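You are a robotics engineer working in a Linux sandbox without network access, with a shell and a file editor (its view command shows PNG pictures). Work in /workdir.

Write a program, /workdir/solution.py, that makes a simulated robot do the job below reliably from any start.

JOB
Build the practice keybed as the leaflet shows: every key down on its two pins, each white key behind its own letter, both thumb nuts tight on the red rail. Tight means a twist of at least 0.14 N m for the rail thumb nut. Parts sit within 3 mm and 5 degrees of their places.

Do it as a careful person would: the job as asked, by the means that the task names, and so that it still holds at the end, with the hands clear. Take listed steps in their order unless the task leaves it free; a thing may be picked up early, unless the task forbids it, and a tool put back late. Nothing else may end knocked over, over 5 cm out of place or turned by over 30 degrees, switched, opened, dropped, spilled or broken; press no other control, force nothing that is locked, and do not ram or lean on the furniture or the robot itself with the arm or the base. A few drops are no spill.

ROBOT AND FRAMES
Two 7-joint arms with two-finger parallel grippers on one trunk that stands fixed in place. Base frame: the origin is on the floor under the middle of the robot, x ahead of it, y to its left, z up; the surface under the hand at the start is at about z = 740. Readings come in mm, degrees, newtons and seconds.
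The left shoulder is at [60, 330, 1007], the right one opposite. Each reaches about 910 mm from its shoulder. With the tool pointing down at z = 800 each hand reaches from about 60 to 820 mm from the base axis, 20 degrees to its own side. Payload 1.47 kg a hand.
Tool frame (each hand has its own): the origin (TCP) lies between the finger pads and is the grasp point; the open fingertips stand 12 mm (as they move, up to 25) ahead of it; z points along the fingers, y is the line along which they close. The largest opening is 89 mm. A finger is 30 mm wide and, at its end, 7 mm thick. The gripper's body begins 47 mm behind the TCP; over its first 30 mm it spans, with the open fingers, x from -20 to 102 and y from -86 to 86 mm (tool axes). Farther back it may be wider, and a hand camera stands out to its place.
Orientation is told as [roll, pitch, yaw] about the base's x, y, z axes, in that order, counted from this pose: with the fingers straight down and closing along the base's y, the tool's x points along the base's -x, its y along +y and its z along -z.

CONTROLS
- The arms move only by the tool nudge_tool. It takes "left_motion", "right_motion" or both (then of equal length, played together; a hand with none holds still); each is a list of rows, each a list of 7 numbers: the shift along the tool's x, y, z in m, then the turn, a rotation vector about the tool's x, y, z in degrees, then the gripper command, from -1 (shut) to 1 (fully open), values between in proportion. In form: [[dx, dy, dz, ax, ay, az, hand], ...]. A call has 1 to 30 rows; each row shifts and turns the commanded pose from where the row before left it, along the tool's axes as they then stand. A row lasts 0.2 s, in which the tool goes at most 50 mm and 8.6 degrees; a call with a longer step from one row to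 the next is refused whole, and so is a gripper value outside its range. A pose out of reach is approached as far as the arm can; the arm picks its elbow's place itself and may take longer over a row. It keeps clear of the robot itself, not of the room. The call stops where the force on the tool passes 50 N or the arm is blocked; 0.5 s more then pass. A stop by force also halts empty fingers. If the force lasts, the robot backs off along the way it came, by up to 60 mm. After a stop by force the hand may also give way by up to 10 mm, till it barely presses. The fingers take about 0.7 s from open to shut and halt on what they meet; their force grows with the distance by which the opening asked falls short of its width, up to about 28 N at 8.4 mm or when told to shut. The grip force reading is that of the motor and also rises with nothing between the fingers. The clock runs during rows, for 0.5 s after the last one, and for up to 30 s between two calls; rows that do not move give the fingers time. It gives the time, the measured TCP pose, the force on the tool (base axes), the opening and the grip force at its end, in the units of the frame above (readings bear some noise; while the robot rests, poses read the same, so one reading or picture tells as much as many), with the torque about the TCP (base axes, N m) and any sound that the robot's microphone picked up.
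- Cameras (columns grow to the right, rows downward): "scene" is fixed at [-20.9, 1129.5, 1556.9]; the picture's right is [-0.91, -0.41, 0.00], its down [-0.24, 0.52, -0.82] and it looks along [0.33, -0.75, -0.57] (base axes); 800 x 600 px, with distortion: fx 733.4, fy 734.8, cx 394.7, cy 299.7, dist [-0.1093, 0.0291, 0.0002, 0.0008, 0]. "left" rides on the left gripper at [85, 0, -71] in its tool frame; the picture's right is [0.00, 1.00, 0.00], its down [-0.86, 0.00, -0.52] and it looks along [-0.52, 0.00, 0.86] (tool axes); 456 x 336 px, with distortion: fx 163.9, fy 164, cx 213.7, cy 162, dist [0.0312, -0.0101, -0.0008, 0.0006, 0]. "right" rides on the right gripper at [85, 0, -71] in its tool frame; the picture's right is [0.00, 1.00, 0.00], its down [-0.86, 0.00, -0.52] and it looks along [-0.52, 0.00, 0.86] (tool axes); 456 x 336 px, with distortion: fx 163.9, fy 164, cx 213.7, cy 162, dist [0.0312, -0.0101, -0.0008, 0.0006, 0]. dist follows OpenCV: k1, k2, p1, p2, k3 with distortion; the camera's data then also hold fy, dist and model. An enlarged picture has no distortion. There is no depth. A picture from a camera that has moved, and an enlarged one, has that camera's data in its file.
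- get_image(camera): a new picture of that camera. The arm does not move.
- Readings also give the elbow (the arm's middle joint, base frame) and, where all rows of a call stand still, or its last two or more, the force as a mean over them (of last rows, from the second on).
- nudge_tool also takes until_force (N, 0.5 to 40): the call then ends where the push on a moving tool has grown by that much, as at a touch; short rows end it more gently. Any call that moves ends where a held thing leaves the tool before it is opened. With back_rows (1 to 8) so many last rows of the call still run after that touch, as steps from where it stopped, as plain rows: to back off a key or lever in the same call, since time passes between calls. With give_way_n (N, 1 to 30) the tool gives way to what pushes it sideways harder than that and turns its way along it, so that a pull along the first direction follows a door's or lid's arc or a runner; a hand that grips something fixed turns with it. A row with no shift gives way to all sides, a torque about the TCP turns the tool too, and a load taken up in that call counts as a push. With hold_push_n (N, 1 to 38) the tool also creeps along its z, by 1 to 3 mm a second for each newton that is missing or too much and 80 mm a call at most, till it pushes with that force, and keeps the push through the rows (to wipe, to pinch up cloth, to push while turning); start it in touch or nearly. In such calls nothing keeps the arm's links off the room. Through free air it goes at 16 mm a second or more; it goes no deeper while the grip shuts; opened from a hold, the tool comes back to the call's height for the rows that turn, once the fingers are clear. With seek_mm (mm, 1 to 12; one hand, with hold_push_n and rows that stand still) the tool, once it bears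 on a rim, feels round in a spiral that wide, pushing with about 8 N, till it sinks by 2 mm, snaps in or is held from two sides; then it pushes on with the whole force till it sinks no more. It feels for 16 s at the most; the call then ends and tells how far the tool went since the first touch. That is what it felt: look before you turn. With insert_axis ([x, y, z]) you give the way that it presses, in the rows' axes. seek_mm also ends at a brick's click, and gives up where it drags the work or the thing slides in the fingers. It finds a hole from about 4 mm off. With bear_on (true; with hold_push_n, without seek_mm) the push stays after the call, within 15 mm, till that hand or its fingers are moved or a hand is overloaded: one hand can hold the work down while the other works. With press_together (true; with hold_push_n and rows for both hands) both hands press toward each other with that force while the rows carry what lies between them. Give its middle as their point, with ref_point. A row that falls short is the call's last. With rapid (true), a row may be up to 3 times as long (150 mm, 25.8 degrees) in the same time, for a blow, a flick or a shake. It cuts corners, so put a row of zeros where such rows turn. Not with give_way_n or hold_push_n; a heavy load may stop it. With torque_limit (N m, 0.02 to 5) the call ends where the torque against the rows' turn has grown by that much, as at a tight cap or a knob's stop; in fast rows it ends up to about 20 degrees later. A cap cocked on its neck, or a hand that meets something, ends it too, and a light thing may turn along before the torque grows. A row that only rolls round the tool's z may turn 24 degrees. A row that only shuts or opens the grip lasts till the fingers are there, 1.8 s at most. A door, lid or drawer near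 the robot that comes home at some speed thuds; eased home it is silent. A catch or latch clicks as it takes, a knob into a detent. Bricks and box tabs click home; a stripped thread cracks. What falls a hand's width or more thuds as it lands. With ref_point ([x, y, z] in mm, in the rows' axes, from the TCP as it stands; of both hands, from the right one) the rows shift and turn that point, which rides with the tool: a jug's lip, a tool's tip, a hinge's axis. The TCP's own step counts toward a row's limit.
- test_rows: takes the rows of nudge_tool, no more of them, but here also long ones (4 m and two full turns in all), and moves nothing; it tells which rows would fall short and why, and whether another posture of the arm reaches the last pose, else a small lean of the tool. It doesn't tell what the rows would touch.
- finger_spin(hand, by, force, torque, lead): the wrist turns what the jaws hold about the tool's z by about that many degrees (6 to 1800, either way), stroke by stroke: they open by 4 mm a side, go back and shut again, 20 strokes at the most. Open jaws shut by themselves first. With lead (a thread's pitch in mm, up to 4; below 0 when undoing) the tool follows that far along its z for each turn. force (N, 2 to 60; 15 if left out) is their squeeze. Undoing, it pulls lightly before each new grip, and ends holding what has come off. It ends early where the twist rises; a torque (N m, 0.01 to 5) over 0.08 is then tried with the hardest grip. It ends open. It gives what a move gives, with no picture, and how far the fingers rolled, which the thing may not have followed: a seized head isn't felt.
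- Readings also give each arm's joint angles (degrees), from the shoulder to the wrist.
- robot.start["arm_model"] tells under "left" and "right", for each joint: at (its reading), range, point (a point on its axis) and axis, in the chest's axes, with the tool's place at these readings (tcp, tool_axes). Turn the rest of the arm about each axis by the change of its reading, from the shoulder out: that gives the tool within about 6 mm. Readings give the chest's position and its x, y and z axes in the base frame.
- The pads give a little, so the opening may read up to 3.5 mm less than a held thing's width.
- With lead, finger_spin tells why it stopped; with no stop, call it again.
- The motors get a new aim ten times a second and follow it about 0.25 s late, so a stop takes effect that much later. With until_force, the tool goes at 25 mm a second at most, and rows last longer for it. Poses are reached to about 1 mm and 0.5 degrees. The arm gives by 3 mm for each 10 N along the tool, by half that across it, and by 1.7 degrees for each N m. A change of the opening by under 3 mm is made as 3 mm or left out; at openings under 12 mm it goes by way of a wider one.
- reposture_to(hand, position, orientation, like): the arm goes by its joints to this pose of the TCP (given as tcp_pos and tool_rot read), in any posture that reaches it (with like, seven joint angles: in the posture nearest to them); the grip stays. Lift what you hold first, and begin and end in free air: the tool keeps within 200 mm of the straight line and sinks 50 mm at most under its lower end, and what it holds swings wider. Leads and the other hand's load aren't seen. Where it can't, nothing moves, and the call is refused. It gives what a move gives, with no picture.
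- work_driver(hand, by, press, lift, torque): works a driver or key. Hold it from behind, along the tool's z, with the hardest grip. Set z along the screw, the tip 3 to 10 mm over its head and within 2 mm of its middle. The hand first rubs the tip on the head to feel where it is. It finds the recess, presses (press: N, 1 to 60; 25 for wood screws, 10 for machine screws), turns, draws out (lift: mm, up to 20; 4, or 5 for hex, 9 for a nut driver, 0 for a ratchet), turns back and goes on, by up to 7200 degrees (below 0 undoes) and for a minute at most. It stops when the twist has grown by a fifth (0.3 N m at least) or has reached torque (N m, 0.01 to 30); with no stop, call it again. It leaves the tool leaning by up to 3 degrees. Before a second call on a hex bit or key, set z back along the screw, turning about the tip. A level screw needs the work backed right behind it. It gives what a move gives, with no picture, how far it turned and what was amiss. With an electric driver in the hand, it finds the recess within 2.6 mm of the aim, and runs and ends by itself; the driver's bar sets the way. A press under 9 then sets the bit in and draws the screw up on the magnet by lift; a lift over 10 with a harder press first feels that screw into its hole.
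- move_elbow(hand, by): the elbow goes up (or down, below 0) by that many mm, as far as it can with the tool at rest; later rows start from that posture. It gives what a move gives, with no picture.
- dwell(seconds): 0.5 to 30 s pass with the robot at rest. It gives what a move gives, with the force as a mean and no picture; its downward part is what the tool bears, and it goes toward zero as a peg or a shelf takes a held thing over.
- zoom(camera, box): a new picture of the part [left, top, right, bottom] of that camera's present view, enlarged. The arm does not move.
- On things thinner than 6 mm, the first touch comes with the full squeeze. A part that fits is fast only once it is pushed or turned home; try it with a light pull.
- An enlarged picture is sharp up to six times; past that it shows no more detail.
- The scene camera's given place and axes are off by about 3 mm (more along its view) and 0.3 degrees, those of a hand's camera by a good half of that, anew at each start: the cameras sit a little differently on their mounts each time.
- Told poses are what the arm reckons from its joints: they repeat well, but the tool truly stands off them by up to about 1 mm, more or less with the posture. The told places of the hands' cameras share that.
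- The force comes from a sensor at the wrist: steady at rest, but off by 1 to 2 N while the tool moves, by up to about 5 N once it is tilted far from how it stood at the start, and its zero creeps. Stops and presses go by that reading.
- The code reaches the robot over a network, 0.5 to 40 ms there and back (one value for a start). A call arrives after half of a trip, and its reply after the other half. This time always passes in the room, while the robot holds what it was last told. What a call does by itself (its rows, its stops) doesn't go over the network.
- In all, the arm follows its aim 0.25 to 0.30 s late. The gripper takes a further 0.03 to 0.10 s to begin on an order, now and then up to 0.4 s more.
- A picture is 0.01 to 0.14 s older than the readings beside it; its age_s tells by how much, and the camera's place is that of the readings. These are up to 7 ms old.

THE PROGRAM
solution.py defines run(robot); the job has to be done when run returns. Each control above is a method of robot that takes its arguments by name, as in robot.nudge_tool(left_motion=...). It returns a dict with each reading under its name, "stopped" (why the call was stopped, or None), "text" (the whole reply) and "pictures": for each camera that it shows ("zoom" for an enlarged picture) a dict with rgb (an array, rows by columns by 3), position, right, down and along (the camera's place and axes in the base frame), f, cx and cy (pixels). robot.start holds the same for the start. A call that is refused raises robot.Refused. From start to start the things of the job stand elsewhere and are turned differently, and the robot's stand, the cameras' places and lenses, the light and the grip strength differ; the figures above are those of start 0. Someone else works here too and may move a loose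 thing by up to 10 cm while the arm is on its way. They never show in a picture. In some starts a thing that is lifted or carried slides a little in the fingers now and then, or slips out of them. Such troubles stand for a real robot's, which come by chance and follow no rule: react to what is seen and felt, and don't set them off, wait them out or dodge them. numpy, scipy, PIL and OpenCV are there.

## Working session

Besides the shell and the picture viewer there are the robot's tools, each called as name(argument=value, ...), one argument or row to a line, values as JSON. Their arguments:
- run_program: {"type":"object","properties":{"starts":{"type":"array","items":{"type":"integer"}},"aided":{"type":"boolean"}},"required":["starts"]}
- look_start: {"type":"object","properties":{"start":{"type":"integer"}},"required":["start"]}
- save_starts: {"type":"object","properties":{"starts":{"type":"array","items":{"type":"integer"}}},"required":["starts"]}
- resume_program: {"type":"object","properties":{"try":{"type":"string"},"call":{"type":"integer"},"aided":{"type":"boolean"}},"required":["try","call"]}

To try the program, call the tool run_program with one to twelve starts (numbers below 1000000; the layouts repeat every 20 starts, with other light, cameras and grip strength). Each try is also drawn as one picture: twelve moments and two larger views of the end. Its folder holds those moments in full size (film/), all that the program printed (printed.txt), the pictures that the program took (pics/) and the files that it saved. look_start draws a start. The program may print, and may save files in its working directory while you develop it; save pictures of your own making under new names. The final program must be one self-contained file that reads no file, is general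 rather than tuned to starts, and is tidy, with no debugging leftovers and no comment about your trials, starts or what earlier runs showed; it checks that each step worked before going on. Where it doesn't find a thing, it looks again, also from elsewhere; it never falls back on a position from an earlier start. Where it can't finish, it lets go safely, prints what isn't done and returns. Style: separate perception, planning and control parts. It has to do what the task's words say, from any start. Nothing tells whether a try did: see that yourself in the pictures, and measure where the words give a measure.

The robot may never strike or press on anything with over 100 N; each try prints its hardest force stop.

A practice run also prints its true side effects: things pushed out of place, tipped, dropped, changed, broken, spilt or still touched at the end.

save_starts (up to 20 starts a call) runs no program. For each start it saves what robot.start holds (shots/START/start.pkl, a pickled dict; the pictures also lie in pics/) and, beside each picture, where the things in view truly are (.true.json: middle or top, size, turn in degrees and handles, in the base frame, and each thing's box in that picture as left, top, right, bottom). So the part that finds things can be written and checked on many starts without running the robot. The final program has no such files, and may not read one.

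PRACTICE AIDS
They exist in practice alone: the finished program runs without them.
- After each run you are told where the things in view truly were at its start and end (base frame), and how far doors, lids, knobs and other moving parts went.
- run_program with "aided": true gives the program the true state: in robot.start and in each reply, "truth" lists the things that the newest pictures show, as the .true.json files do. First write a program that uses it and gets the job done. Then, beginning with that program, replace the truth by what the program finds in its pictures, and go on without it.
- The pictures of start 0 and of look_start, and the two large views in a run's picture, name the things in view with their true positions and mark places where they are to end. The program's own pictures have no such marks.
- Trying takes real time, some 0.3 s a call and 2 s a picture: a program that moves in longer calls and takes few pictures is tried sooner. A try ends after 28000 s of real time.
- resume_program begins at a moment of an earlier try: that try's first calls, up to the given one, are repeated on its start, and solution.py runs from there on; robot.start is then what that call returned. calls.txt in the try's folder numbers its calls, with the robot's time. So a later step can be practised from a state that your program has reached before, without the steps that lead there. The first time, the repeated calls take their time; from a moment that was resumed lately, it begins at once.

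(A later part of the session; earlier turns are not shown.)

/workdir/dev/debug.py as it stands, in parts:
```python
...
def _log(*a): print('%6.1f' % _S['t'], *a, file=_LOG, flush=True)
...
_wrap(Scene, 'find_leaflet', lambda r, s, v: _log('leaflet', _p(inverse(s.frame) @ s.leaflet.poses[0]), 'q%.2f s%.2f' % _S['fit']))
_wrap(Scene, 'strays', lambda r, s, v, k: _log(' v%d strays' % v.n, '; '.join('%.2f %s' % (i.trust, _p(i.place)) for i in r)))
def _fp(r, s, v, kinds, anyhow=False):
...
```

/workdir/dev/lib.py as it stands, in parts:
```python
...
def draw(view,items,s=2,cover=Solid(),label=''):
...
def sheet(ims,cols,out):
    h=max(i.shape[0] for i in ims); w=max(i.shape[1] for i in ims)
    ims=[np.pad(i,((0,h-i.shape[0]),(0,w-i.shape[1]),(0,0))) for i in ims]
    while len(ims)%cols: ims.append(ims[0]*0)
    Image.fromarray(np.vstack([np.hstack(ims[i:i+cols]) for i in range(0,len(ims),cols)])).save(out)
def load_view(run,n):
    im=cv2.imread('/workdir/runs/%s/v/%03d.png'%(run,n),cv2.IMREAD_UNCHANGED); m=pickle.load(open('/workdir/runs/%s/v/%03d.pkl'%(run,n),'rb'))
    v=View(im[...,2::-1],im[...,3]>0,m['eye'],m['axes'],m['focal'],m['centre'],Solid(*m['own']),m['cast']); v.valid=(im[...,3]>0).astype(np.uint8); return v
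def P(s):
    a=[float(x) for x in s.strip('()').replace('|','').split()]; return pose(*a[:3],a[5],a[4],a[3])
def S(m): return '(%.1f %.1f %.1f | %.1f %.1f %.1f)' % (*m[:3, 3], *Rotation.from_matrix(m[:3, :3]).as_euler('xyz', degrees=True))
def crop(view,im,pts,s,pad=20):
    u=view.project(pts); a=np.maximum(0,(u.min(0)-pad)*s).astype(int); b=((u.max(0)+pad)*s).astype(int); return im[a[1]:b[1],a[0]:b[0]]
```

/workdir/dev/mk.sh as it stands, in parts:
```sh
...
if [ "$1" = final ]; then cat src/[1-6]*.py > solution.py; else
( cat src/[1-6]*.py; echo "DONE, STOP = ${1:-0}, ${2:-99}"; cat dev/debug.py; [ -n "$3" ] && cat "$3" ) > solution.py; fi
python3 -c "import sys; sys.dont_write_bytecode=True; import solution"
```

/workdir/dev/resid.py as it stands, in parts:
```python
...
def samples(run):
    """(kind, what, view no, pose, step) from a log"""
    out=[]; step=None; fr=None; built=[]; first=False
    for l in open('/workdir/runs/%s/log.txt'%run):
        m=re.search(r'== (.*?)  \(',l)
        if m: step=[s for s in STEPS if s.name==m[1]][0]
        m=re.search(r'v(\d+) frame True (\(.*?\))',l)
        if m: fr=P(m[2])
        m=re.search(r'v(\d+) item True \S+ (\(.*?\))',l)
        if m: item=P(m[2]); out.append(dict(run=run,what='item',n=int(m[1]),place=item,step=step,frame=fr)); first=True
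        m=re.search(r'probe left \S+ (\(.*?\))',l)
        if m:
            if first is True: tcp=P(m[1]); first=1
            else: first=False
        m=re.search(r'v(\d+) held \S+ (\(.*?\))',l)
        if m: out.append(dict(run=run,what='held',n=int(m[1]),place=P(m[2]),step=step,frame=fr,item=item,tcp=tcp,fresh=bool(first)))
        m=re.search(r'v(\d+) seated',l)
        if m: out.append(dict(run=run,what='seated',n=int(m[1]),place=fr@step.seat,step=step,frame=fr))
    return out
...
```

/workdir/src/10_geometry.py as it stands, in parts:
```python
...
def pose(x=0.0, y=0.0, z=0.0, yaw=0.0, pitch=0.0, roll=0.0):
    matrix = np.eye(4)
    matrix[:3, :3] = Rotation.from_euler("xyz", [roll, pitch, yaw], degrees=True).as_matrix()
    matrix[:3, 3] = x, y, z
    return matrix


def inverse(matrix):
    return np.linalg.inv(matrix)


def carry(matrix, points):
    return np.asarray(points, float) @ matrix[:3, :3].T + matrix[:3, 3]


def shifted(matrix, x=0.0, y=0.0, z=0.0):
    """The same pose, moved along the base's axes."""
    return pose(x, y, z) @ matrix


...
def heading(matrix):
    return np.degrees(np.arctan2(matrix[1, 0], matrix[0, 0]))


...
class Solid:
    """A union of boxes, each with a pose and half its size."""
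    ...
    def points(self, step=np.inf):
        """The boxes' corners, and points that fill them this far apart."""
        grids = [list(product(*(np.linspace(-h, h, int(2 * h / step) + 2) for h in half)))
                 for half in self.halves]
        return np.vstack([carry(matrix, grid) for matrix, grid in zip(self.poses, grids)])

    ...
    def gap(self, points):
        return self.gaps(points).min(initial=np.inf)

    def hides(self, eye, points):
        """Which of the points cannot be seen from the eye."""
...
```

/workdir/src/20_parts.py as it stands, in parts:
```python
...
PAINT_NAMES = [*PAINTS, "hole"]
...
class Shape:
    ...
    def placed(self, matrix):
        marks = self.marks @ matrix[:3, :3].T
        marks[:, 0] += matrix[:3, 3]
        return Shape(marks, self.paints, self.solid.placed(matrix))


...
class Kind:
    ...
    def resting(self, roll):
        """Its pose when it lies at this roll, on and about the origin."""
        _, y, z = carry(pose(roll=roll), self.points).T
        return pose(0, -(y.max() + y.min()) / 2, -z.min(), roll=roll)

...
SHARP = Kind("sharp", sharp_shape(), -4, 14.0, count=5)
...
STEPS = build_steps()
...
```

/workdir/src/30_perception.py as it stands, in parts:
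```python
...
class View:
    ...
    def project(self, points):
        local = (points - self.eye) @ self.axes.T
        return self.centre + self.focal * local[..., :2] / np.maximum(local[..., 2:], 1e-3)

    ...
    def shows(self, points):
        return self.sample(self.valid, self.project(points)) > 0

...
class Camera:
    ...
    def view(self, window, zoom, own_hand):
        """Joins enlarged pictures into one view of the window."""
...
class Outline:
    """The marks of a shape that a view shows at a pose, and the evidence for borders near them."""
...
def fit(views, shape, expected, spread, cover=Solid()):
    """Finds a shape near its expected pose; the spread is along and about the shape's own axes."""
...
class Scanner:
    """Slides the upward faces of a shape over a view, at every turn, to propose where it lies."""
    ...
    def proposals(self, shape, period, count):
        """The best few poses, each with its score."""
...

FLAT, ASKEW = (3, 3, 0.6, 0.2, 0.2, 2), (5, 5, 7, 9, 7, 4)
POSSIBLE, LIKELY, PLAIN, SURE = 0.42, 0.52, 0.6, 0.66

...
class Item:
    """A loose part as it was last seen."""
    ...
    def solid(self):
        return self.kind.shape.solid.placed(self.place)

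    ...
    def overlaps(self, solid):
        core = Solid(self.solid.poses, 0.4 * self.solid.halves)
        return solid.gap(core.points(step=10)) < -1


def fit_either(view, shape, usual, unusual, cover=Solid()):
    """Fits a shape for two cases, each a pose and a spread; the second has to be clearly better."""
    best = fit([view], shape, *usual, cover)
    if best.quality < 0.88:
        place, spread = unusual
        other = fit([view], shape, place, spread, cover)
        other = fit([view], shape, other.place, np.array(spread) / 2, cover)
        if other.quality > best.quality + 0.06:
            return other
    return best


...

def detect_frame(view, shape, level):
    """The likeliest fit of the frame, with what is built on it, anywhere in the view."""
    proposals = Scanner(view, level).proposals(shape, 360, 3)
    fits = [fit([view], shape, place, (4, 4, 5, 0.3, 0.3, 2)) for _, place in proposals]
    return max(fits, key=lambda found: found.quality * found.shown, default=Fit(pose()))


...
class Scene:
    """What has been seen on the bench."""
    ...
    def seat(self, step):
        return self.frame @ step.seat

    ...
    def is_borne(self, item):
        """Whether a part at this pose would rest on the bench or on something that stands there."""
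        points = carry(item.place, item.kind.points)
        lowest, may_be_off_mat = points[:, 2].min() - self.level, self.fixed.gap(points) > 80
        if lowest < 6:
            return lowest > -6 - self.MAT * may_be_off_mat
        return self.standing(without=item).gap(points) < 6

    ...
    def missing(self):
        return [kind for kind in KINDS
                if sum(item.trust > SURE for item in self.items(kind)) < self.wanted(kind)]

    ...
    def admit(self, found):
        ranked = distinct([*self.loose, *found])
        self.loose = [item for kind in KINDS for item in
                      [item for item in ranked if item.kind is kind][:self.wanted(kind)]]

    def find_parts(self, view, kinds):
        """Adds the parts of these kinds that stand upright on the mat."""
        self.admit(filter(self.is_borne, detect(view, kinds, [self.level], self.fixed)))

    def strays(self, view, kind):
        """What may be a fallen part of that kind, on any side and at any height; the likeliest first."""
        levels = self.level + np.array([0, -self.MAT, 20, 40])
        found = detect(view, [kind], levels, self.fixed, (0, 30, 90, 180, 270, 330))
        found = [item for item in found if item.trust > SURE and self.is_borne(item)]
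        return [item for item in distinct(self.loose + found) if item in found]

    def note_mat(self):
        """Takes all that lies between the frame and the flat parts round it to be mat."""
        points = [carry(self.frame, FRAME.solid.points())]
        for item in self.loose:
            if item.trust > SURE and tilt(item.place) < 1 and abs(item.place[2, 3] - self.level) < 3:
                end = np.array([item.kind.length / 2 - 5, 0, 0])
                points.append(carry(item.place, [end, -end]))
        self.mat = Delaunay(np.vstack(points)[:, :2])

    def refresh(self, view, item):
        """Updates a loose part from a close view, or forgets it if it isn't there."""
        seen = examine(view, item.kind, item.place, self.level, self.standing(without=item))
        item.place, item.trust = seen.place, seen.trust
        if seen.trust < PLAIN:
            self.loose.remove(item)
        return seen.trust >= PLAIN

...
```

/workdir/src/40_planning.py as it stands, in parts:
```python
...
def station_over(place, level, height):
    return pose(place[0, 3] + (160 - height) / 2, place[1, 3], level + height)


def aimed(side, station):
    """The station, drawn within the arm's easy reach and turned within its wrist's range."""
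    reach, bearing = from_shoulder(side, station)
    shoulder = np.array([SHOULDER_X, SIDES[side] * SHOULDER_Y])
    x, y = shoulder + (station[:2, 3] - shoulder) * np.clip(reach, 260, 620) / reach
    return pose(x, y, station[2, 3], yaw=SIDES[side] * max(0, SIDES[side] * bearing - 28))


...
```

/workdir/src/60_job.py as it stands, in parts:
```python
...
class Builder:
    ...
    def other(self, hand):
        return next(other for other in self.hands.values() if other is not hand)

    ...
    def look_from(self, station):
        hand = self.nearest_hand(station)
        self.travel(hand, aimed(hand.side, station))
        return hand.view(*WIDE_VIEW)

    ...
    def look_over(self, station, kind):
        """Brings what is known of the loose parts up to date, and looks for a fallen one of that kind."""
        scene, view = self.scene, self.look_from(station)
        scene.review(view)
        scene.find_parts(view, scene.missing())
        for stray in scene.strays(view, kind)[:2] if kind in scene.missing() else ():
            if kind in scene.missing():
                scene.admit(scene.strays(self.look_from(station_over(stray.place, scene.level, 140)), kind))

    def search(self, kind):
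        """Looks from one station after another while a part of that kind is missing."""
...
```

```bash
cd /workdir && awk '/== A sharp/{f=1} /== left cheek/{f=0} f' runs/022_start2/log.txt | grep -v "frame True\|item True\|TRUTH $\|settled\|held\|test_rows\|grasp" | cut -c1-220 | head -24; for s in 1 2; do awk '/INJECT/{n++} /pick/{printf "%s ", $4} /INJECT/{printf "| "}' runs/022_start$s/log.txt; echo; done
```

```text
1484.6 == A sharp  (call 851, real 3449)
1484.6  pick left RELAY (502.3 267.8 792.5 | 0.7 8.3 -2.4) open 47
1488.8  v111 item False 0.02 (497.9 254.0 758.2 | -90.0 0.0 -2.4) from (498.6 253.8 771.1 | -89.3 8.3 -2.4)
1488.8 MISHAP the sharp is no longer where it was #856
1491.3  v112 parts False  missing ['sharp']
1491.3  v112 strays 0.77 (664.1 119.4 740.1 | 0.0 0.0 -35.2); 0.75 (453.8 158.5 791.3 | 6.6 4.3 -5.3)
1491.3 MISHAP there is no way past the leaflet #862
1522.8  v113 parts False  missing ['sharp']
1522.8  v113 strays 0.75 (451.3 155.8 792.1 | 0.0 0.0 -3.0); 0.71 (450.8 129.7 792.2 | 0.0 0.0 -3.5); 0.68 (449.9 90.7 792.2 | 0.0 0.1 -3.7)
1554.8  v114 strays 
1581.0  v115 strays 
1581.0  TRUTH [('sharp piano key', [456.0, 51.0, 790.0], -92.0, 0), ('sharp piano key', [457.0, 78.0, 790.0], -92.0, 0), ('sharp piano key', [459.0, 147.0, 790.0], -92.0, 0), ('sharp piano key', [416.0, -4.0, 808.0], -90
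1581.0 == A sharp  (call 880, real 3693)
1613.0  v116 parts False  missing ['sharp']
1613.0  v116 strays 0.85 (414.8 -0.4 798.0 | 4.8 2.3 -1.3); 0.67 (426.1 -33.2 798.2 | -90.0 0.0 -0.4)
1649.3  v117 strays 0.89 (415.7 -3.2 794.9 | 0.4 0.6 0.1)
1649.3  pick right direct (412.1 -3.4 834.7 | 0.4 0.6 0.1) open 30
1680.2  probe left 0.0 (412.5 -2.3 835.1 | -0.3 0.5 -0.2) [0.4, -0.4, 1.2] #900
1685.6 INJECT row 2 of 6 at (453.0 24.4 873.9 | 0.2 0.1 -1.9) #904
1685.6 MISHAP injected slip #904
1692.1  v119 parts False  missing ['sharp']
1692.1  v119 strays 0.92 (421.0 -0.7 792.2 | 0.0 0.0 0.4); 0.75 (450.8 139.2 792.2 | -0.0 0.0 -1.6)
1728.6  v120 strays 0.92 (418.4 0.2 794.7 | 0.8 0.4 0.2)
1728.6 == A sharp  (call 918, real 4050)
direct | HANDOVER direct direct | HANDOVER direct direct direct | HANDOVER direct direct | direct direct | direct direct | HANDOVER direct direct | HANDOVER direct direct | RELAY direct RELAY direct direct | direct | direct HANDOVER HANDOVER HANDOVER direct | direct HANDOVER direct | HANDOVER direct RELAY HANDOVER direct | RELAY HANDOVER direct direct | direct direct | direct direct | direct 
direct | HANDOVER HANDOVER direct direct | HANDOVER direct direct | direct direct | RELAY HANDOVER direct direct | HANDOVER HANDOVER direct direct | direct direct | direct direct | direct direct | direct direct direct | HANDOVER direct direct | direct direct | RELAY HANDOVER direct RELAY direct | direct direct | direct HANDOVER direct | direct direct | direct 
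```

```bash
cd /workdir && cat > /tmp/g1.py <<'E'
exec(open('/workdir/dev/lib.py').read())
R='022_start1'
ims=[]
for n,pl in ((114,'(503.8 219.4 760.7 | -88.5 -8.0 -4.6)'),(115,'(503.8 219.4 760.7 | -88.5 -8.0 -4.6)'),(91,'(475.3 249.4 758.0 | 90.0 -0.0 3.3)'),(98,'(475.3 249.4 758.0 | 90.0 -0.0 3.3)'),(82,'(499.3 287.3 757.8 | 90.0 0.0 -5.4)'),(83,'(499.3 287.3 757.8 | 90.0 0.0 -5.4)')):
    v=load_view(R,n); p=P(pl); im=draw(v,[(SHARP.shape,p,'')],s=3)
    c=crop(v,im,carry(p,SHARP.points),3,30); ims.append(c); print(n,v.eye,c.shape)
sheet(ims,6,'/tmp/x.png')
E
python3 /tmp/g1.py
```

```text
114 [ 399.58  130.22 1050.27] (461, 329, 3)
115 [428.83 219.12 960.72] (582, 343, 3)
91 [400.09 248.74 960.72] (570, 336, 3)
98 [397.81 251.09 960.32] (566, 339, 3)
82 [512.05 253.68 959.75] (617, 409, 3)
83 [424.68 288.08 960.02] (574, 324, 3)
```

View /tmp/x.png

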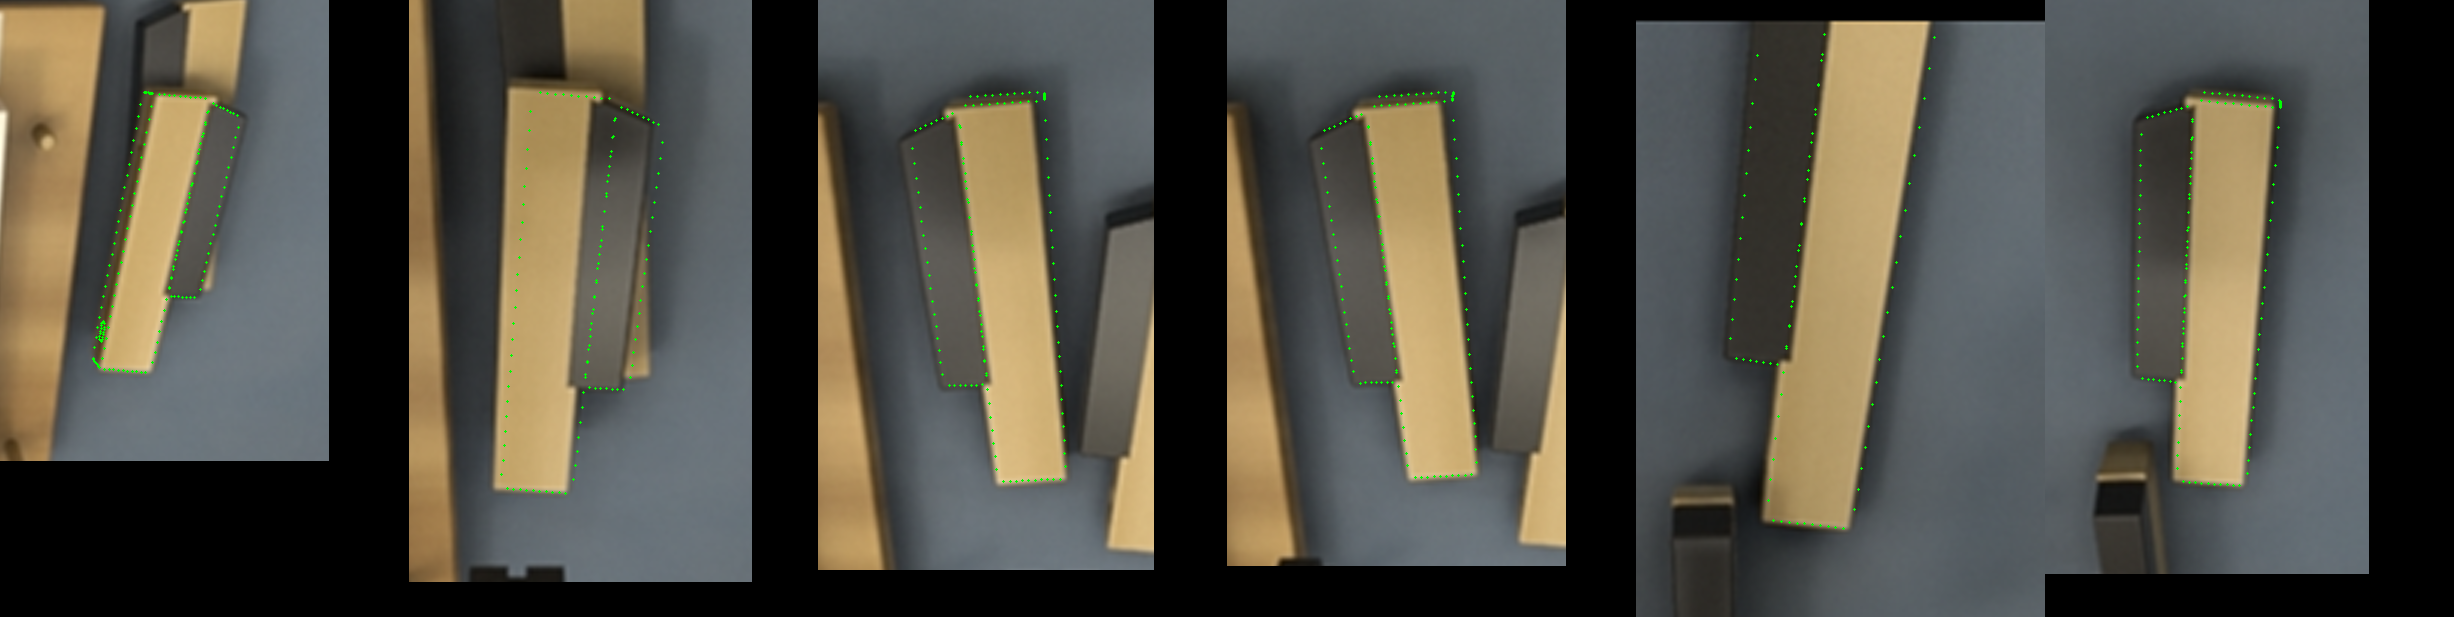

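```bash
cd /workdir && python3 - <<'E'
def sub(p, old, new):
    s=open(p).read(); assert s.count(old)==1, (p, old, s.count(old)); open(p,'w').write(s.replace(old,new))
K,P,L,J='src/20_parts.py','src/30_perception.py','src/40_planning.py','src/60_job.py'
s=open(P).read()
a=s.index('def fit_either('); b=s.index('def detect_frame')
s=s[:a]+'''def fit_loosely(views, shape, place, spread, cover):
    found = fit(views, shape, place, spread, cover)
    return fit(views, shape, found.place, np.array(spread) / 2, cover)


def fit_either(view, shape, usual, unusual, cover=Solid()):
    """Fits a shape for two cases, each a pose and a spread; the second has to be clearly better."""
    first = fit([view], shape, *usual, cover)
    if first.quality < CERTAIN:
        second = fit_loosely([view], shape, *unusual, cover)
        if second.quality > first.quality + 0.06:
            return second
    return first


def examine(views, kind, place, level, cover):
    """Fits a loose part near a pose: as lying flat at that level, or else askew on something."""
    rest, eye = kind.resting(Item(kind, place, 0).roll), views[0].eye
    shape, start = kind.shape.placed(rest), place @ inverse(rest)

    def fit_flat(near):
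        sight = near[:3, 3] - eye
        flat = pose(*eye + sight * (level - eye[2]) / sight[2], yaw=heading(near))
        return fit(views, shape, flat, FLAT, cover)

    best = fit_flat(start)
    if best.quality < CERTAIN:
        askew = fit_loosely(views, shape, start, ASKEW, cover)
        if askew.quality > max(best.quality, POSSIBLE):
            best = max(best, fit_flat(askew.place), key=lambda found: found.quality)
        if askew.quality > best.quality + 0.11:
            best = askew
    return Item(kind, best.place @ rest, best.quality * min(1.0, 0.4 + 0.7 * best.shown))


def distinct(items, eye=None):
    """The items without those that share their room, or their line of sight, with a more trusted one."""
    kept = []
    for item in sorted(items, key=lambda item: -item.trust):
        if not any(item.overlaps(other.solid) or other.overlaps(item.solid)
                   or (eye is not None and item.covers(other.solid, eye)) for other in kept):
            kept.append(item)
    return kept


def propose(view, kinds, levels, rolls=(0,)):
    """Guesses at parts of these kinds, at one of these heights and rolls; the likeliest first."""
    guesses = []
    for level in levels:
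        scanner = Scanner(view, level)
        for kind, roll in product(kinds, rolls):
            if roll < kind.period:
                rest = kind.resting(roll)
                found = scanner.proposals(kind.shape.placed(rest), kind.period, 3 * kind.count)
                guesses += [Item(kind, place @ rest, score) for score, place in found]
    return sorted(guesses, key=lambda guess: -guess.trust)


def detect(views, guesses, level, cover):
    """The parts that are really there, of those guessed at."""
    items = []
    for guess in guesses:
        if not guess.overlaps(sum((item.solid for item in items if item.trust > 0.8), cover)):
            items.append(examine(views, guess.kind, guess.place, level, cover))
    return distinct(item for item in items if item.trust > LIKELY and not item.overlaps(cover))


'''+s[b:]
s=s.replace("POSSIBLE, LIKELY, PLAIN, SURE = 0.42, 0.52, 0.6, 0.66","POSSIBLE, LIKELY, PLAIN, SURE, CERTAIN = 0.42, 0.52, 0.6, 0.66, 0.88")
s=s.replace('''        return solid.gap(core.points(step=10)) < -1
''','''        return solid.gap(core.points(step=10)) < -1

    def covers(self, solid, eye):
        """Whether most of it lies in line with the solid, as seen from the eye."""
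        return solid.hides(eye, eye + 2 * (carry(self.place, self.kind.points[::5]) - eye)).mean() > 0.75
''')
a=s.index('    def find_parts('); b=s.index('    def note_mat')
s=s[:a]+'''    def find_parts(self, view, kinds):
        """Adds the parts of these kinds that stand upright on the mat."""
        guesses = propose(view, kinds, [self.level])
        self.admit(filter(self.is_borne, detect([view], guesses, self.level, self.fixed)))

    def strays(self, views, kind, hints=()):
        """What may be a fallen part of that kind, on any side and at any height; the likeliest first."""
        eye = views[0].eye
        known = [item.solid for item in self.items(kind) if item.trust > SURE]
        known += [kind.shape.solid.placed(self.seat(step)) for step in self.built if step.kind is kind]

        def new(items):
            return [item for item in items if not item.overlaps(self.fixed)
                    and not any(item.covers(solid, eye) for solid in known)]

        levels = self.level + np.array([0, -self.MAT, 20, 40])
        guesses = new(propose(views[0], [kind], levels, (0, 30, 90, 180, 270, 330)))[:40]
        found = new(detect(views, [*hints, *guesses], self.level, self.fixed))
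        found = distinct((item for item in found if item.trust > SURE and self.is_borne(item)), eye)
        return [item for item in distinct(self.loose + found) if item in found]

'''+s[b:]
s=s.replace("seen = examine(view, item.kind","seen = examine([view], item.kind")
open(P,'w').write(s)
sub(J,'''        for stray in scene.strays(view, kind)[:2] if kind in scene.missing() else ():
            if kind in scene.missing():
                scene.admit(scene.strays(self.look_from(station_over(stray.place, scene.level, 140)), kind))
''','''        for stray in scene.strays([view], kind)[:2] if kind in scene.missing() else ():
            if kind in scene.missing():
                closer = self.look_from(second_station(stray.place, scene.level, view.eye))
                scene.admit(scene.strays([closer, view], kind, [stray]))
''')
sub(L,'''def aimed(side, station):''','''def second_station(place, level, eye):
    """A close station that sees a place from another side than the eye does, so that its height shows."""
    aside = (place[1, 3] - eye[1]) * 210 / (eye[2] - level)
    return shifted(station_over(place, level, 140), y=np.copysign(max(0, 60 - abs(aside)), aside))


def aimed(side, station):''')
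sub('dev/debug.py',"lambda r, s, v, k: _log(' v%d strays' % v.n,","lambda r, s, v, *k: _log(' v%s strays' % [x.n for x in v],")
E
cat > /tmp/g2.py <<'E'
exec(open('/workdir/dev/lib.py').read())
import re
R=sys.argv[1]; want=sys.argv[2]; L=open('/workdir/runs/%s/log.txt'%R).read().split('\n')
frame=None; step=None; first=None
for i,l in enumerate(L):
    m=re.search(r'frame True (\(.*?\))',l)
    if m: frame=P(m[1])
    m=re.search(r'== (.*?)  \(',l)
    if m: step=[s.name for s in STEPS].index(m[1])
    m=re.search(r'v(\d+) parts False (.*)missing',l)
    if m: first=int(m[1]); known=re.findall(r'([a-zA-Z ]+?) (\d\.\d\d) (\(.*?\))',m[2])
    m=re.search(r'v(\d+) strays (.*)',l)
    if m and want in STEPS[step].name:
        n=int(m[1]); sc=Scene(); sc.frame=frame; sc.built=STEPS[:step]; kind=STEPS[step].kind
        sc.loose=[Item(kind,P(p),float(t)) for k,t,p in known if k.strip()==kind.name]
        t=time.time()
        if n==first: v1=load_view(R,n); r=r1=sc.strays([v1],kind)
        else: r=sc.strays([load_view(R,n),v1],kind,r1[:1])
        print('v%d%s %2.0fs NEW %s\n          OLD %s'%(n,'' if n==first else '+',time.time()-t,'; '.join('%.2f %s'%(x.trust,S(x.place)) for x in r[:3]),m[2][:130]),flush=True)
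E
(OMP_NUM_THREADS=1 timeout 570 python3 /tmp/g2.py 022_start2 sharp > /tmp/g2b.txt 2>&1 &) ; OMP_NUM_THREADS=1 timeout 570 python3 /tmp/g2.py 022_start1 sharp > /tmp/g2a.txt 2>&1; cat /tmp/g2a.txt
```

```text
v75 11s NEW 0.73 (587.8 -87.7 757.4 | -90.0 -0.0 -3.5)
          OLD 0.85 (587.3 255.7 749.2 | 1.2 -1.0 1.2); 0.84 (576.0 247.2 763.8 | 2.4 3.1 3.5); 0.75 (584.8 -85.5 760.7 | -87.0 0.4 -4.0); 0.70 (
v76+ 13s NEW 0.73 (587.9 -87.7 757.3 | -90.0 -0.0 -3.5)
          OLD 1.00 (584.3 253.9 752.4 | 3.2 0.3 1.4); 0.75 (574.9 354.8 767.8 | -2.1 4.5 2.8)
v78 10s NEW 0.93 (499.2 287.2 757.4 | 90.0 -0.0 -6.1); 0.77 (400.4 366.1 788.6 | 23.5 7.8 0.5)
          OLD 0.92 (499.3 287.5 757.4 | 90.0 -0.0 -6.4); 0.87 (495.0 288.3 766.8 | 85.5 3.4 -7.2); 0.83 (400.3 364.8 787.6 | 19.2 7.6 1.4); 0.77
v79+ 14s NEW 0.88 (499.2 287.1 757.7 | 90.0 -0.1 -6.4)
          OLD 0.77 (571.0 258.4 777.4 | -0.6 -2.2 1.9); 0.75 (497.2 287.5 766.1 | 89.2 6.1 -7.1)
v81  8s NEW 0.89 (499.1 287.5 757.4 | 90.0 -0.0 -6.4)
          OLD 0.99 (586.4 253.9 749.0 | 2.0 -1.1 1.5); 0.91 (499.4 287.0 756.4 | 86.5 -4.9 -6.9); 0.78 (561.1 256.2 789.4 | 4.3 4.4 -0.3); 0.70 
v82+ 17s NEW 
          OLD 1.00 (584.4 254.0 752.3 | 3.1 0.3 1.4)
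v83+ 16s NEW 
          OLD 0.75 (495.6 287.7 768.7 | 86.2 7.2 -7.3)
v85 16s NEW 0.69 (587.4 -87.0 757.4 | -90.0 -0.0 -3.4)
          OLD 0.87 (551.1 151.1 771.2 | 0.0 -0.0 2.0); 0.76 (496.4 283.2 769.6 | 91.3 6.7 -3.9); 0.70 (587.4 -87.1 757.2 | -90.0 -0.0 -3.6)
v86+ 20s NEW 0.69 (587.4 -87.1 757.3 | -90.0 -0.0 -3.6)
          OLD 0.88 (547.7 151.1 776.7 | -0.8 0.4 1.0)
v87+ 15s NEW 0.69 (587.4 -87.1 757.3 | -90.0 -0.0 -3.6)
          OLD 0.71 (493.9 288.3 774.1 | 91.0 9.3 -7.1)
v90 13s NEW 0.80 (475.9 248.7 757.5 | 90.0 -0.0 5.1)
          OLD 0.78 (475.2 247.9 758.2 | 84.4 0.4 5.2); 0.67 (584.3 -84.6 761.8 | -92.6 1.5 -2.7)
v91+ 17s NEW 0.85 (475.5 249.0 758.2 | 90.0 -0.0 3.2)
          OLD 0.82 (475.2 248.4 758.7 | 83.6 0.7 3.2); 0.74 (470.2 250.4 774.3 | 88.8 9.8 2.0)
v97 13s NEW 0.91 (475.1 249.1 758.0 | 90.0 -0.0 4.2)
          OLD 0.87 (472.1 250.4 771.5 | 94.7 7.0 2.8); 0.75 (490.8 285.3 782.5 | 88.8 10.9 -5.2); 0.72 (468.6 251.8 784.4 | 92.9 12.9 3.8); 0.69
v98+ 20s NEW 
          OLD 0.71 (468.5 252.0 777.8 | 90.5 11.3 3.3)
v100+ 20s NEW 0.91 (475.3 249.1 758.1 | 90.0 -0.0 4.0)
          OLD 0.86 (472.2 249.3 769.0 | 82.6 6.1 2.7); 0.82 (493.6 285.7 773.3 | 87.4 6.6 -6.0); 0.80 (499.2 286.4 758.0 | 90.0 -0.0 -5.4); 0.68
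v101+ 21s NEW 0.83 (499.3 286.8 758.2 | 90.0 -0.0 -7.2)
          OLD 0.74 (469.1 250.9 776.3 | 89.2 10.6 2.1)
v105 15s NEW 0.83 (513.1 20.4 794.4 | -13.6 0.1 3.1); 0.75 (587.7 -87.5 757.6 | -90.0 -0.0 -3.3)
          OLD 0.84 (513.2 20.2 794.4 | -13.8 0.1 3.3); 0.75 (589.3 -89.0 754.5 | -89.6 -1.3 -2.9); 0.72 (583.0 -83.0 764.5 | -86.5 2.1 -4.5); 0.
v106+ 23s NEW 0.91 (513.3 26.1 792.9 | 2.3 0.1 0.9); 0.74 (587.6 -87.9 757.6 | -90.0 -0.0 -3.7)
          OLD 0.84 (511.9 29.0 795.5 | 9.1 1.4 -0.6); 0.70 (588.2 -88.2 757.4 | -90.0 0.0 -3.4); 0.67 (627.9 21.3 754.3 | 30.4 0.1 -114.6)
v114 11s NEW 0.95 (503.8 219.5 760.5 | -88.5 -8.1 -4.6)
          OLD 0.95 (503.8 219.4 760.7 | -88.5 -8.0 -4.6)
v115+ 17s NEW 
          OLD 
v116 14s NEW 0.84 (505.4 222.2 758.4 | -89.9 -7.5 -5.8); 0.66 (527.3 -18.6 799.4 | 177.5 -4.5 2.0)
          OLD 0.84 (505.3 222.1 758.7 | -89.9 -7.2 -5.7)
v117+ 17s NEW 
          OLD 
v118 13s NEW 0.91 (503.5 212.5 758.0 | -90.0 -0.0 -2.0)
          OLD 0.98 (502.5 214.7 764.5 | -89.8 -2.1 -1.7); 0.73 (538.8 162.1 792.0 | 0.0 0.0 -1.4); 0.72 (539.7 135.6 792.0 | 0.0 0.1 -1.4); 0.70
v119+ 19s NEW 0.90 (501.9 215.5 766.2 | -88.8 -3.5 -1.4)
          OLD 
v120+ 23s NEW 
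          OLD 
v121 13s NEW 
          OLD 0.67 (540.6 66.7 791.9 | 0.0 0.0 1.1)
v122+ 14s NEW 
          OLD 0.79 (664.6 -3.4 759.1 | -42.3 5.7 84.0)
v123 16s NEW 0.70 (509.3 209.2 758.1 | -90.0 -0.0 -0.5)
          OLD 0.71 (504.7 212.7 762.7 | -89.7 -2.6 -1.4)
v124+ 21s NEW 
          OLD 0.83 (502.6 216.5 762.1 | -84.2 -8.3 -2.1)
v131 15s NEW 0.74 (475.7 249.0 758.7 | 90.0 -0.0 3.5)
          OLD 0.75 (537.7 142.2 794.3 | -5.1 2.4 2.3); 0.73 (475.5 248.0 758.8 | 90.0 -0.0 5.2)
v132+ 21s NEW 0.77 (475.4 247.8 758.9 | 90.0 -0.0 5.2)
          OLD 0.75 (475.4 247.8 758.6 | 89.8 -0.6 4.9)
v137 10s NEW 0.92 (533.8 -77.5 758.6 | 90.0 -0.0 -1.5)
          OLD 0.89 (533.8 -77.8 758.5 | 90.0 -0.0 -1.0); 0.85 (530.3 -75.5 767.7 | 88.1 4.2 -2.8); 0.75 (539.4 72.3 792.4 | -0.0 0.0 0.5); 0.71 
v138+ 14s NEW 0.88 (534.0 -77.6 758.3 | 90.0 -0.0 -1.4)
          OLD 
v139+ 14s NEW 0.87 (534.0 -77.7 758.3 | 90.0 -0.0 -1.2)
          OLD 
v140 14s NEW 0.76 (533.0 -75.8 758.5 | 90.0 0.0 -0.1)
          OLD 0.76 (533.5 -76.6 757.2 | 88.1 -0.3 0.1); 0.66 (525.3 -18.2 801.1 | 176.8 -5.5 2.4)
v141+ 22s NEW 0.78 (534.0 -76.1 758.0 | 90.0 0.0 -0.2)
          OLD 
```

```bash
cd /workdir && cat /tmp/g2b.txt | cut -c1-150 | head -50; cat > /tmp/g3.py <<'E'
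exec(open('/workdir/dev/lib.py').read())
R='022_start1'
def report(v,shape,place,cover=Solid()):
    o=Outline(v,shape,place,cover,2); near=np.abs(o.offsets)<=1.1
    ev=np.minimum(1,1.6*o.evidence[:,near].max(1)); ins=o.inside[:,near].mean(1)
    return '; '.join('%s%s n%d e%.2f i%.2f'%(PAINT_NAMES[g//2],'x' if g%2 else 'l',(o.groups==g).sum(),ev[o.groups==g].mean(),ins[o.groups==g].mean()) for g in np.unique(o.groups))
true=P('(501.9 215.5 766.2 | -88.8 -3.5 -1.4)')
for n in (114,115,117,119,124):
    v=load_view(R,n); f=fit([v],SHARP.shape,true,(1,1,1,1,1,1)); print(n,'%.2f'%f.quality,S(f.place),report(v,SHARP.shape,f.place))
    u=v.project(carry(f.place,[(x,-6,23) for x in (-30,-10,10)])).astype(int); print('   cap',[(v._chroma[:,b,a].round(2),round(float(v._light[b,a]),2)) for a,b in u])
v1,v2=load_view(R,114),load_view(R,115)
f=fit([v2,v1],SHARP.shape,true,(1,1,1,1,1,1)); print('joint %.2f'%f.quality,S(f.place))
it=examine([v2,v1],SHARP,P('(503.8 219.5 760.5 | -88.5 -8.1 -4.6)'),751.5,Solid()); print(it.trust,S(it.place))
E
python3 /tmp/g3.py
```

```text
v76  8s NEW 0.97 (502.3 254.7 758.3 | -90.0 -0.0 -4.0)
          OLD 0.93 (502.3 254.4 758.4 | -90.0 -0.0 -3.2); 0.90 (503.4 358.9 753.2 | 1.1 0.4 -2.7); 0.80 (493.0 349.6 772.1 | 2.1 7.3 0.9); 0.79 
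v77+ 13s NEW 0.89 (502.1 254.5 758.5 | -90.0 -0.0 -3.3)
          OLD 0.78 (495.3 350.5 767.1 | -1.2 3.9 -0.3); 0.78 (499.5 254.1 766.7 | -87.2 5.7 -2.6)
v79+ 12s NEW 0.90 (502.1 254.7 758.2 | -90.0 -0.0 -3.2)
          OLD 1.00 (504.8 360.0 750.0 | 1.8 -0.6 -3.1); 0.81 (482.5 355.6 788.7 | -6.4 5.9 -0.6); 0.78 (501.8 255.6 758.2 | -90.0 -0.0 -4.6)
v80+ 13s NEW 0.85 (502.1 254.8 758.1 | -90.0 0.0 -3.1)
          OLD 
v81+ 13s NEW 0.81 (502.1 255.4 757.8 | -90.0 -0.0 -4.4)
          OLD 1.00 (503.5 360.2 752.3 | 2.1 0.1 -3.0); 0.77 (501.7 255.7 758.2 | -90.0 -0.0 -4.4)
v87 11s NEW 0.91 (468.1 43.3 801.6 | -85.6 -6.9 -6.9)
          OLD 0.91 (468.0 43.3 801.6 | -85.5 -6.9 -7.0); 0.76 (490.0 242.4 779.8 | -85.5 6.9 0.5); 0.75 (497.4 250.6 767.3 | -91.5 2.6 -3.5); 0.
v88+ 13s NEW 0.80 (467.1 44.5 800.5 | -77.2 -5.3 -8.0)
          OLD 0.77 (467.0 43.9 803.1 | -85.8 -13.7 -8.3)
v102 14s NEW 0.92 (416.7 -0.9 796.3 | 4.7 1.6 -0.9)
          OLD 0.94 (504.3 257.7 754.2 | -89.2 -2.2 -6.2); 0.92 (416.7 -1.0 796.3 | 4.7 1.7 -0.9); 0.75 (498.5 249.2 766.2 | -90.8 2.3 -3.0)
v103+ 21s NEW 0.92 (416.7 -1.0 796.3 | 4.7 1.6 -0.9); 0.87 (502.4 254.6 758.4 | -90.0 -0.0 -3.5)
          OLD 0.75 (498.6 253.8 771.1 | -89.3 8.3 -2.4); 0.67 (454.9 159.7 791.4 | 2.0 4.5 -5.8)
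v112 13s NEW 0.78 (454.2 157.5 790.1 | 5.4 3.9 -5.0)
          OLD 0.77 (664.1 119.4 740.1 | 0.0 0.0 -35.2); 0.75 (453.8 158.5 791.3 | 6.6 4.3 -5.3)
v113 12s NEW 0.71 (452.0 130.7 790.6 | 4.7 3.2 -4.7); 0.70 (450.1 160.2 795.2 | 6.9 4.2 -5.3)
          OLD 0.75 (451.3 155.8 792.1 | 0.0 0.0 -3.0); 0.71 (450.8 129.7 792.2 | 0.0 0.0 -3.5); 0.68 (449.9 90.7 792.2 | 0.0 0.1 -3.7)
v114+ 18s NEW 
          OLD 
v115+ 20s NEW 
          OLD 
v116 17s NEW 0.70 (424.0 -29.2 804.8 | -83.8 -3.4 0.9)
          OLD 0.85 (414.8 -0.4 798.0 | 4.8 2.3 -1.3); 0.67 (426.1 -33.2 798.2 | -90.0 0.0 -0.4)
v117+ 23s NEW 0.74 (417.5 -4.0 793.5 | -2.1 -2.3 0.2)
          OLD 0.89 (415.7 -3.2 794.9 | 0.4 0.6 0.1)
v119 15s NEW 0.91 (419.6 1.1 795.0 | 3.6 0.7 -0.3)
          OLD 0.92 (421.0 -0.7 792.2 | 0.0 0.0 0.4); 0.75 (450.8 139.2 792.2 | -0.0 0.0 -1.6)
v120+ 17s NEW 0.81 (418.8 1.2 796.0 | 3.5 2.0 -0.3)
          OLD 0.92 (418.4 0.2 794.7 | 0.8 0.4 0.2)
114 0.92 (502.0 217.1 766.7 | -88.6 -3.2 -2.2) woodl n92 e0.79 i0.92; woodx n43 e0.56 i0.77; blackl n37 e0.95 i0.98; blackx n15 e0.93 i0.93; holex n8 e0.08 i0.70
   cap [(array([0.04, 0.08], dtype=float32), 4.53), (array([0.05, 0.09], dtype=float32), 4.54), (array([0.04, 0.11], dtype=float32), 4.47)]
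115 0.81 (501.8 215.6 766.5 | -88.6 -3.7 -1.3) woodl n46 e0.70 i1.00; woodx n20 e0.90 i1.00; blackl n37 e0.56 i1.00; blackx n15 e0.93 i0.93
   cap [(array([0.05, 0.12], dtype=float32), 4.42), (array([0.05, 0.13], dtype=float32), 4.69), (array([0.06, 0.15], dtype=float32), 4.64)]
117 0.81 (501.7 215.5 766.4 | -88.6 -3.7 -1.3) woodl n46 e0.70 i1.00; woodx n20 e0.90 i1.00; blackl n37 e0.57 i1.00; blackx n15 e0.93 i0.93
   cap [(array([0.05, 0.14], dtype=float32), 4.16), (array([0.05, 0.12], dtype=float32), 4.64), (array([0.06, 0.14], dtype=float32), 4.62)]
119 0.81 (501.8 215.4 766.4 | -88.6 -3.7 -1.4) woodl n46 e0.70 i1.00; woodx n20 e0.90 i1.00; blackl n37 e0.57 i1.00; blackx n15 e0.91 i0.93
   cap [(array([0.05, 0.11], dtype=float32), 4.55), (array([0.05, 0.13], dtype=float32), 4.75), (array([0.06, 0.15], dtype=float32), 4.66)]
124 0.81 (501.6 215.5 766.4 | -88.7 -3.7 -1.4) woodl n46 e0.67 i1.00; woodx n20 e0.90 i1.00; blackl n37 e0.56 i1.00; blackx n15 e0.93 i0.94
   cap [(array([0.05, 0.12], dtype=float32), 4.48), (array([0.05, 0.13], dtype=float32), 4.71), (array([0.06, 0.15], dtype=float32), 4.66)]
joint 0.85 (501.4 216.4 767.4 | -88.4 -3.1 -2.1)
0.8606708477345255 (501.2 216.4 768.1 | -79.0 -1.0 -0.9)
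```

```bash
cd /workdir && python3 - <<'E'
def sub(p, old, new):
    s=open(p).read(); assert s.count(old)==1, (p, old, s.count(old)); open(p,'w').write(s.replace(old,new))
K,P,L,J='src/20_parts.py','src/30_perception.py','src/40_planning.py','src/60_job.py'
sub(P,'''        askew = fit_loosely(views, shape, start, ASKEW, cover)
        if askew.quality > max(best.quality, POSSIBLE):
            best = max(best, fit_flat(askew.place), key=lambda found: found.quality)
''','''        askew = better(fit(views, shape, start, RAISED, cover), fit_loosely(views, shape, start, ASKEW, cover))
        if askew.quality > max(best.quality, POSSIBLE):
            best = better(best, fit_flat(askew.place))
''')
sub(P,'''def fit_loosely(''','''def better(*fits):
    return max(fits, key=lambda found: found.quality)


def fit_loosely(''')
sub(P,"FLAT, ASKEW = (3, 3, 0.6, 0.2, 0.2, 2), (5, 5, 7, 9, 7, 4)","FLAT, RAISED, ASKEW = (3, 3, 0.6, 0.2, 0.2, 2), (3, 3, 2.5, 1.5, 1, 2), (5, 5, 7, 9, 7, 4)")
s=open(P).read()
a=s.index('    def strays('); b=s.index('    def note_mat')
s=s[:a]+'''    def strays(self, views, kind, hints=()):
        """What may be a fallen part of that kind, on any side and at any height; the likeliest first."""
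        eye = views[0].eye
        seats = {step: Item(kind, self.seat(step), 0) for step in STEPS if step.kind is kind}
        known = [item for item in self.items(kind) if item.trust > SURE]
        known += [seats.pop(step) for step in self.built if step in seats]

        def new(items):
            return [item for item in items if not item.overlaps(self.fixed)
                    and not any(item.covers(other.solid, eye) for other in known)]

        def credible(item):
            return item.trust > SURE and (self.is_borne(item) or len(views) > 1 and item.trust > 0.75)

        levels = self.level + np.array([0, -self.MAT, 20, 40])
        guesses = new(propose(views[0], [kind], levels, (0, 30, 90, 180, 270, 330)))[:60]
        found = detect(views, [*hints, *guesses, *seats.values()], self.level, self.fixed)
        found = distinct(filter(credible, new(found)), eye)
        return [item for item in distinct(self.loose + found) if item in found]

'''+s[b:]
open(P,'w').write(s)
s=open('/tmp/g2.py').read()
s=s.replace("if m and want in STEPS[step].name:","if m and want in STEPS[step].name and (len(sys.argv)<4 or m[1] in sys.argv[3:]):")
open('/tmp/g2.py','w').write(s)
E
(OMP_NUM_THREADS=1 timeout 570 python3 /tmp/g2.py 022_start2 sharp 112 113 114 116 117 119 120 > /tmp/g2b.txt 2>&1 &) ; OMP_NUM_THREADS=1 timeout 570 python3 /tmp/g2.py 022_start1 sharp 85 86 114 115 116 117 123 124 > /tmp/g2a.txt 2>&1; sleep 5; cat /tmp/g2a.txt /tmp/g2b.txt | grep NEW
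```

```text
v85 23s NEW 0.86 (548.9 152.6 775.0 | -0.7 -0.1 -0.8); 0.69 (587.4 -87.1 757.2 | -90.0 -0.0 -3.5)
v86+ 33s NEW 0.88 (548.2 151.3 775.9 | -0.3 -0.1 1.0)
v114 20s NEW 0.95 (503.8 219.5 760.5 | -88.5 -8.1 -4.6)
v115+ 32s NEW 0.87 (501.1 216.4 768.1 | -78.7 -1.1 -0.9)
v116 23s NEW 0.84 (505.4 222.2 758.4 | -89.9 -7.5 -5.8); 0.66 (527.3 -18.6 799.4 | 177.5 -4.5 2.0)
v117+ 33s NEW 0.85 (500.2 215.4 771.3 | -86.9 0.3 -1.0)
v123 25s NEW 0.70 (509.3 209.2 758.1 | -90.0 -0.0 -0.5)
v124+ 36s NEW 0.76 (500.4 215.9 769.3 | -89.8 -0.5 -2.2)
v112 19s NEW 0.78 (454.2 157.5 790.1 | 5.4 3.9 -5.0)
v113 20s NEW 0.70 (450.1 160.2 795.2 | 6.9 4.2 -5.3)
v114+ 31s NEW 
v116 26s NEW 0.85 (414.9 -0.4 798.0 | 4.8 2.3 -1.3); 0.72 (428.4 -32.5 799.8 | -89.7 -0.4 -0.3)
v117+ 41s NEW 0.81 (415.3 -0.9 796.1 | 5.0 2.2 -1.3)
v119 24s NEW 0.92 (420.0 -0.0 794.1 | 1.1 0.2 0.1)
v120+ 29s NEW 0.81 (418.8 1.3 795.9 | 3.6 1.9 -0.3)
```

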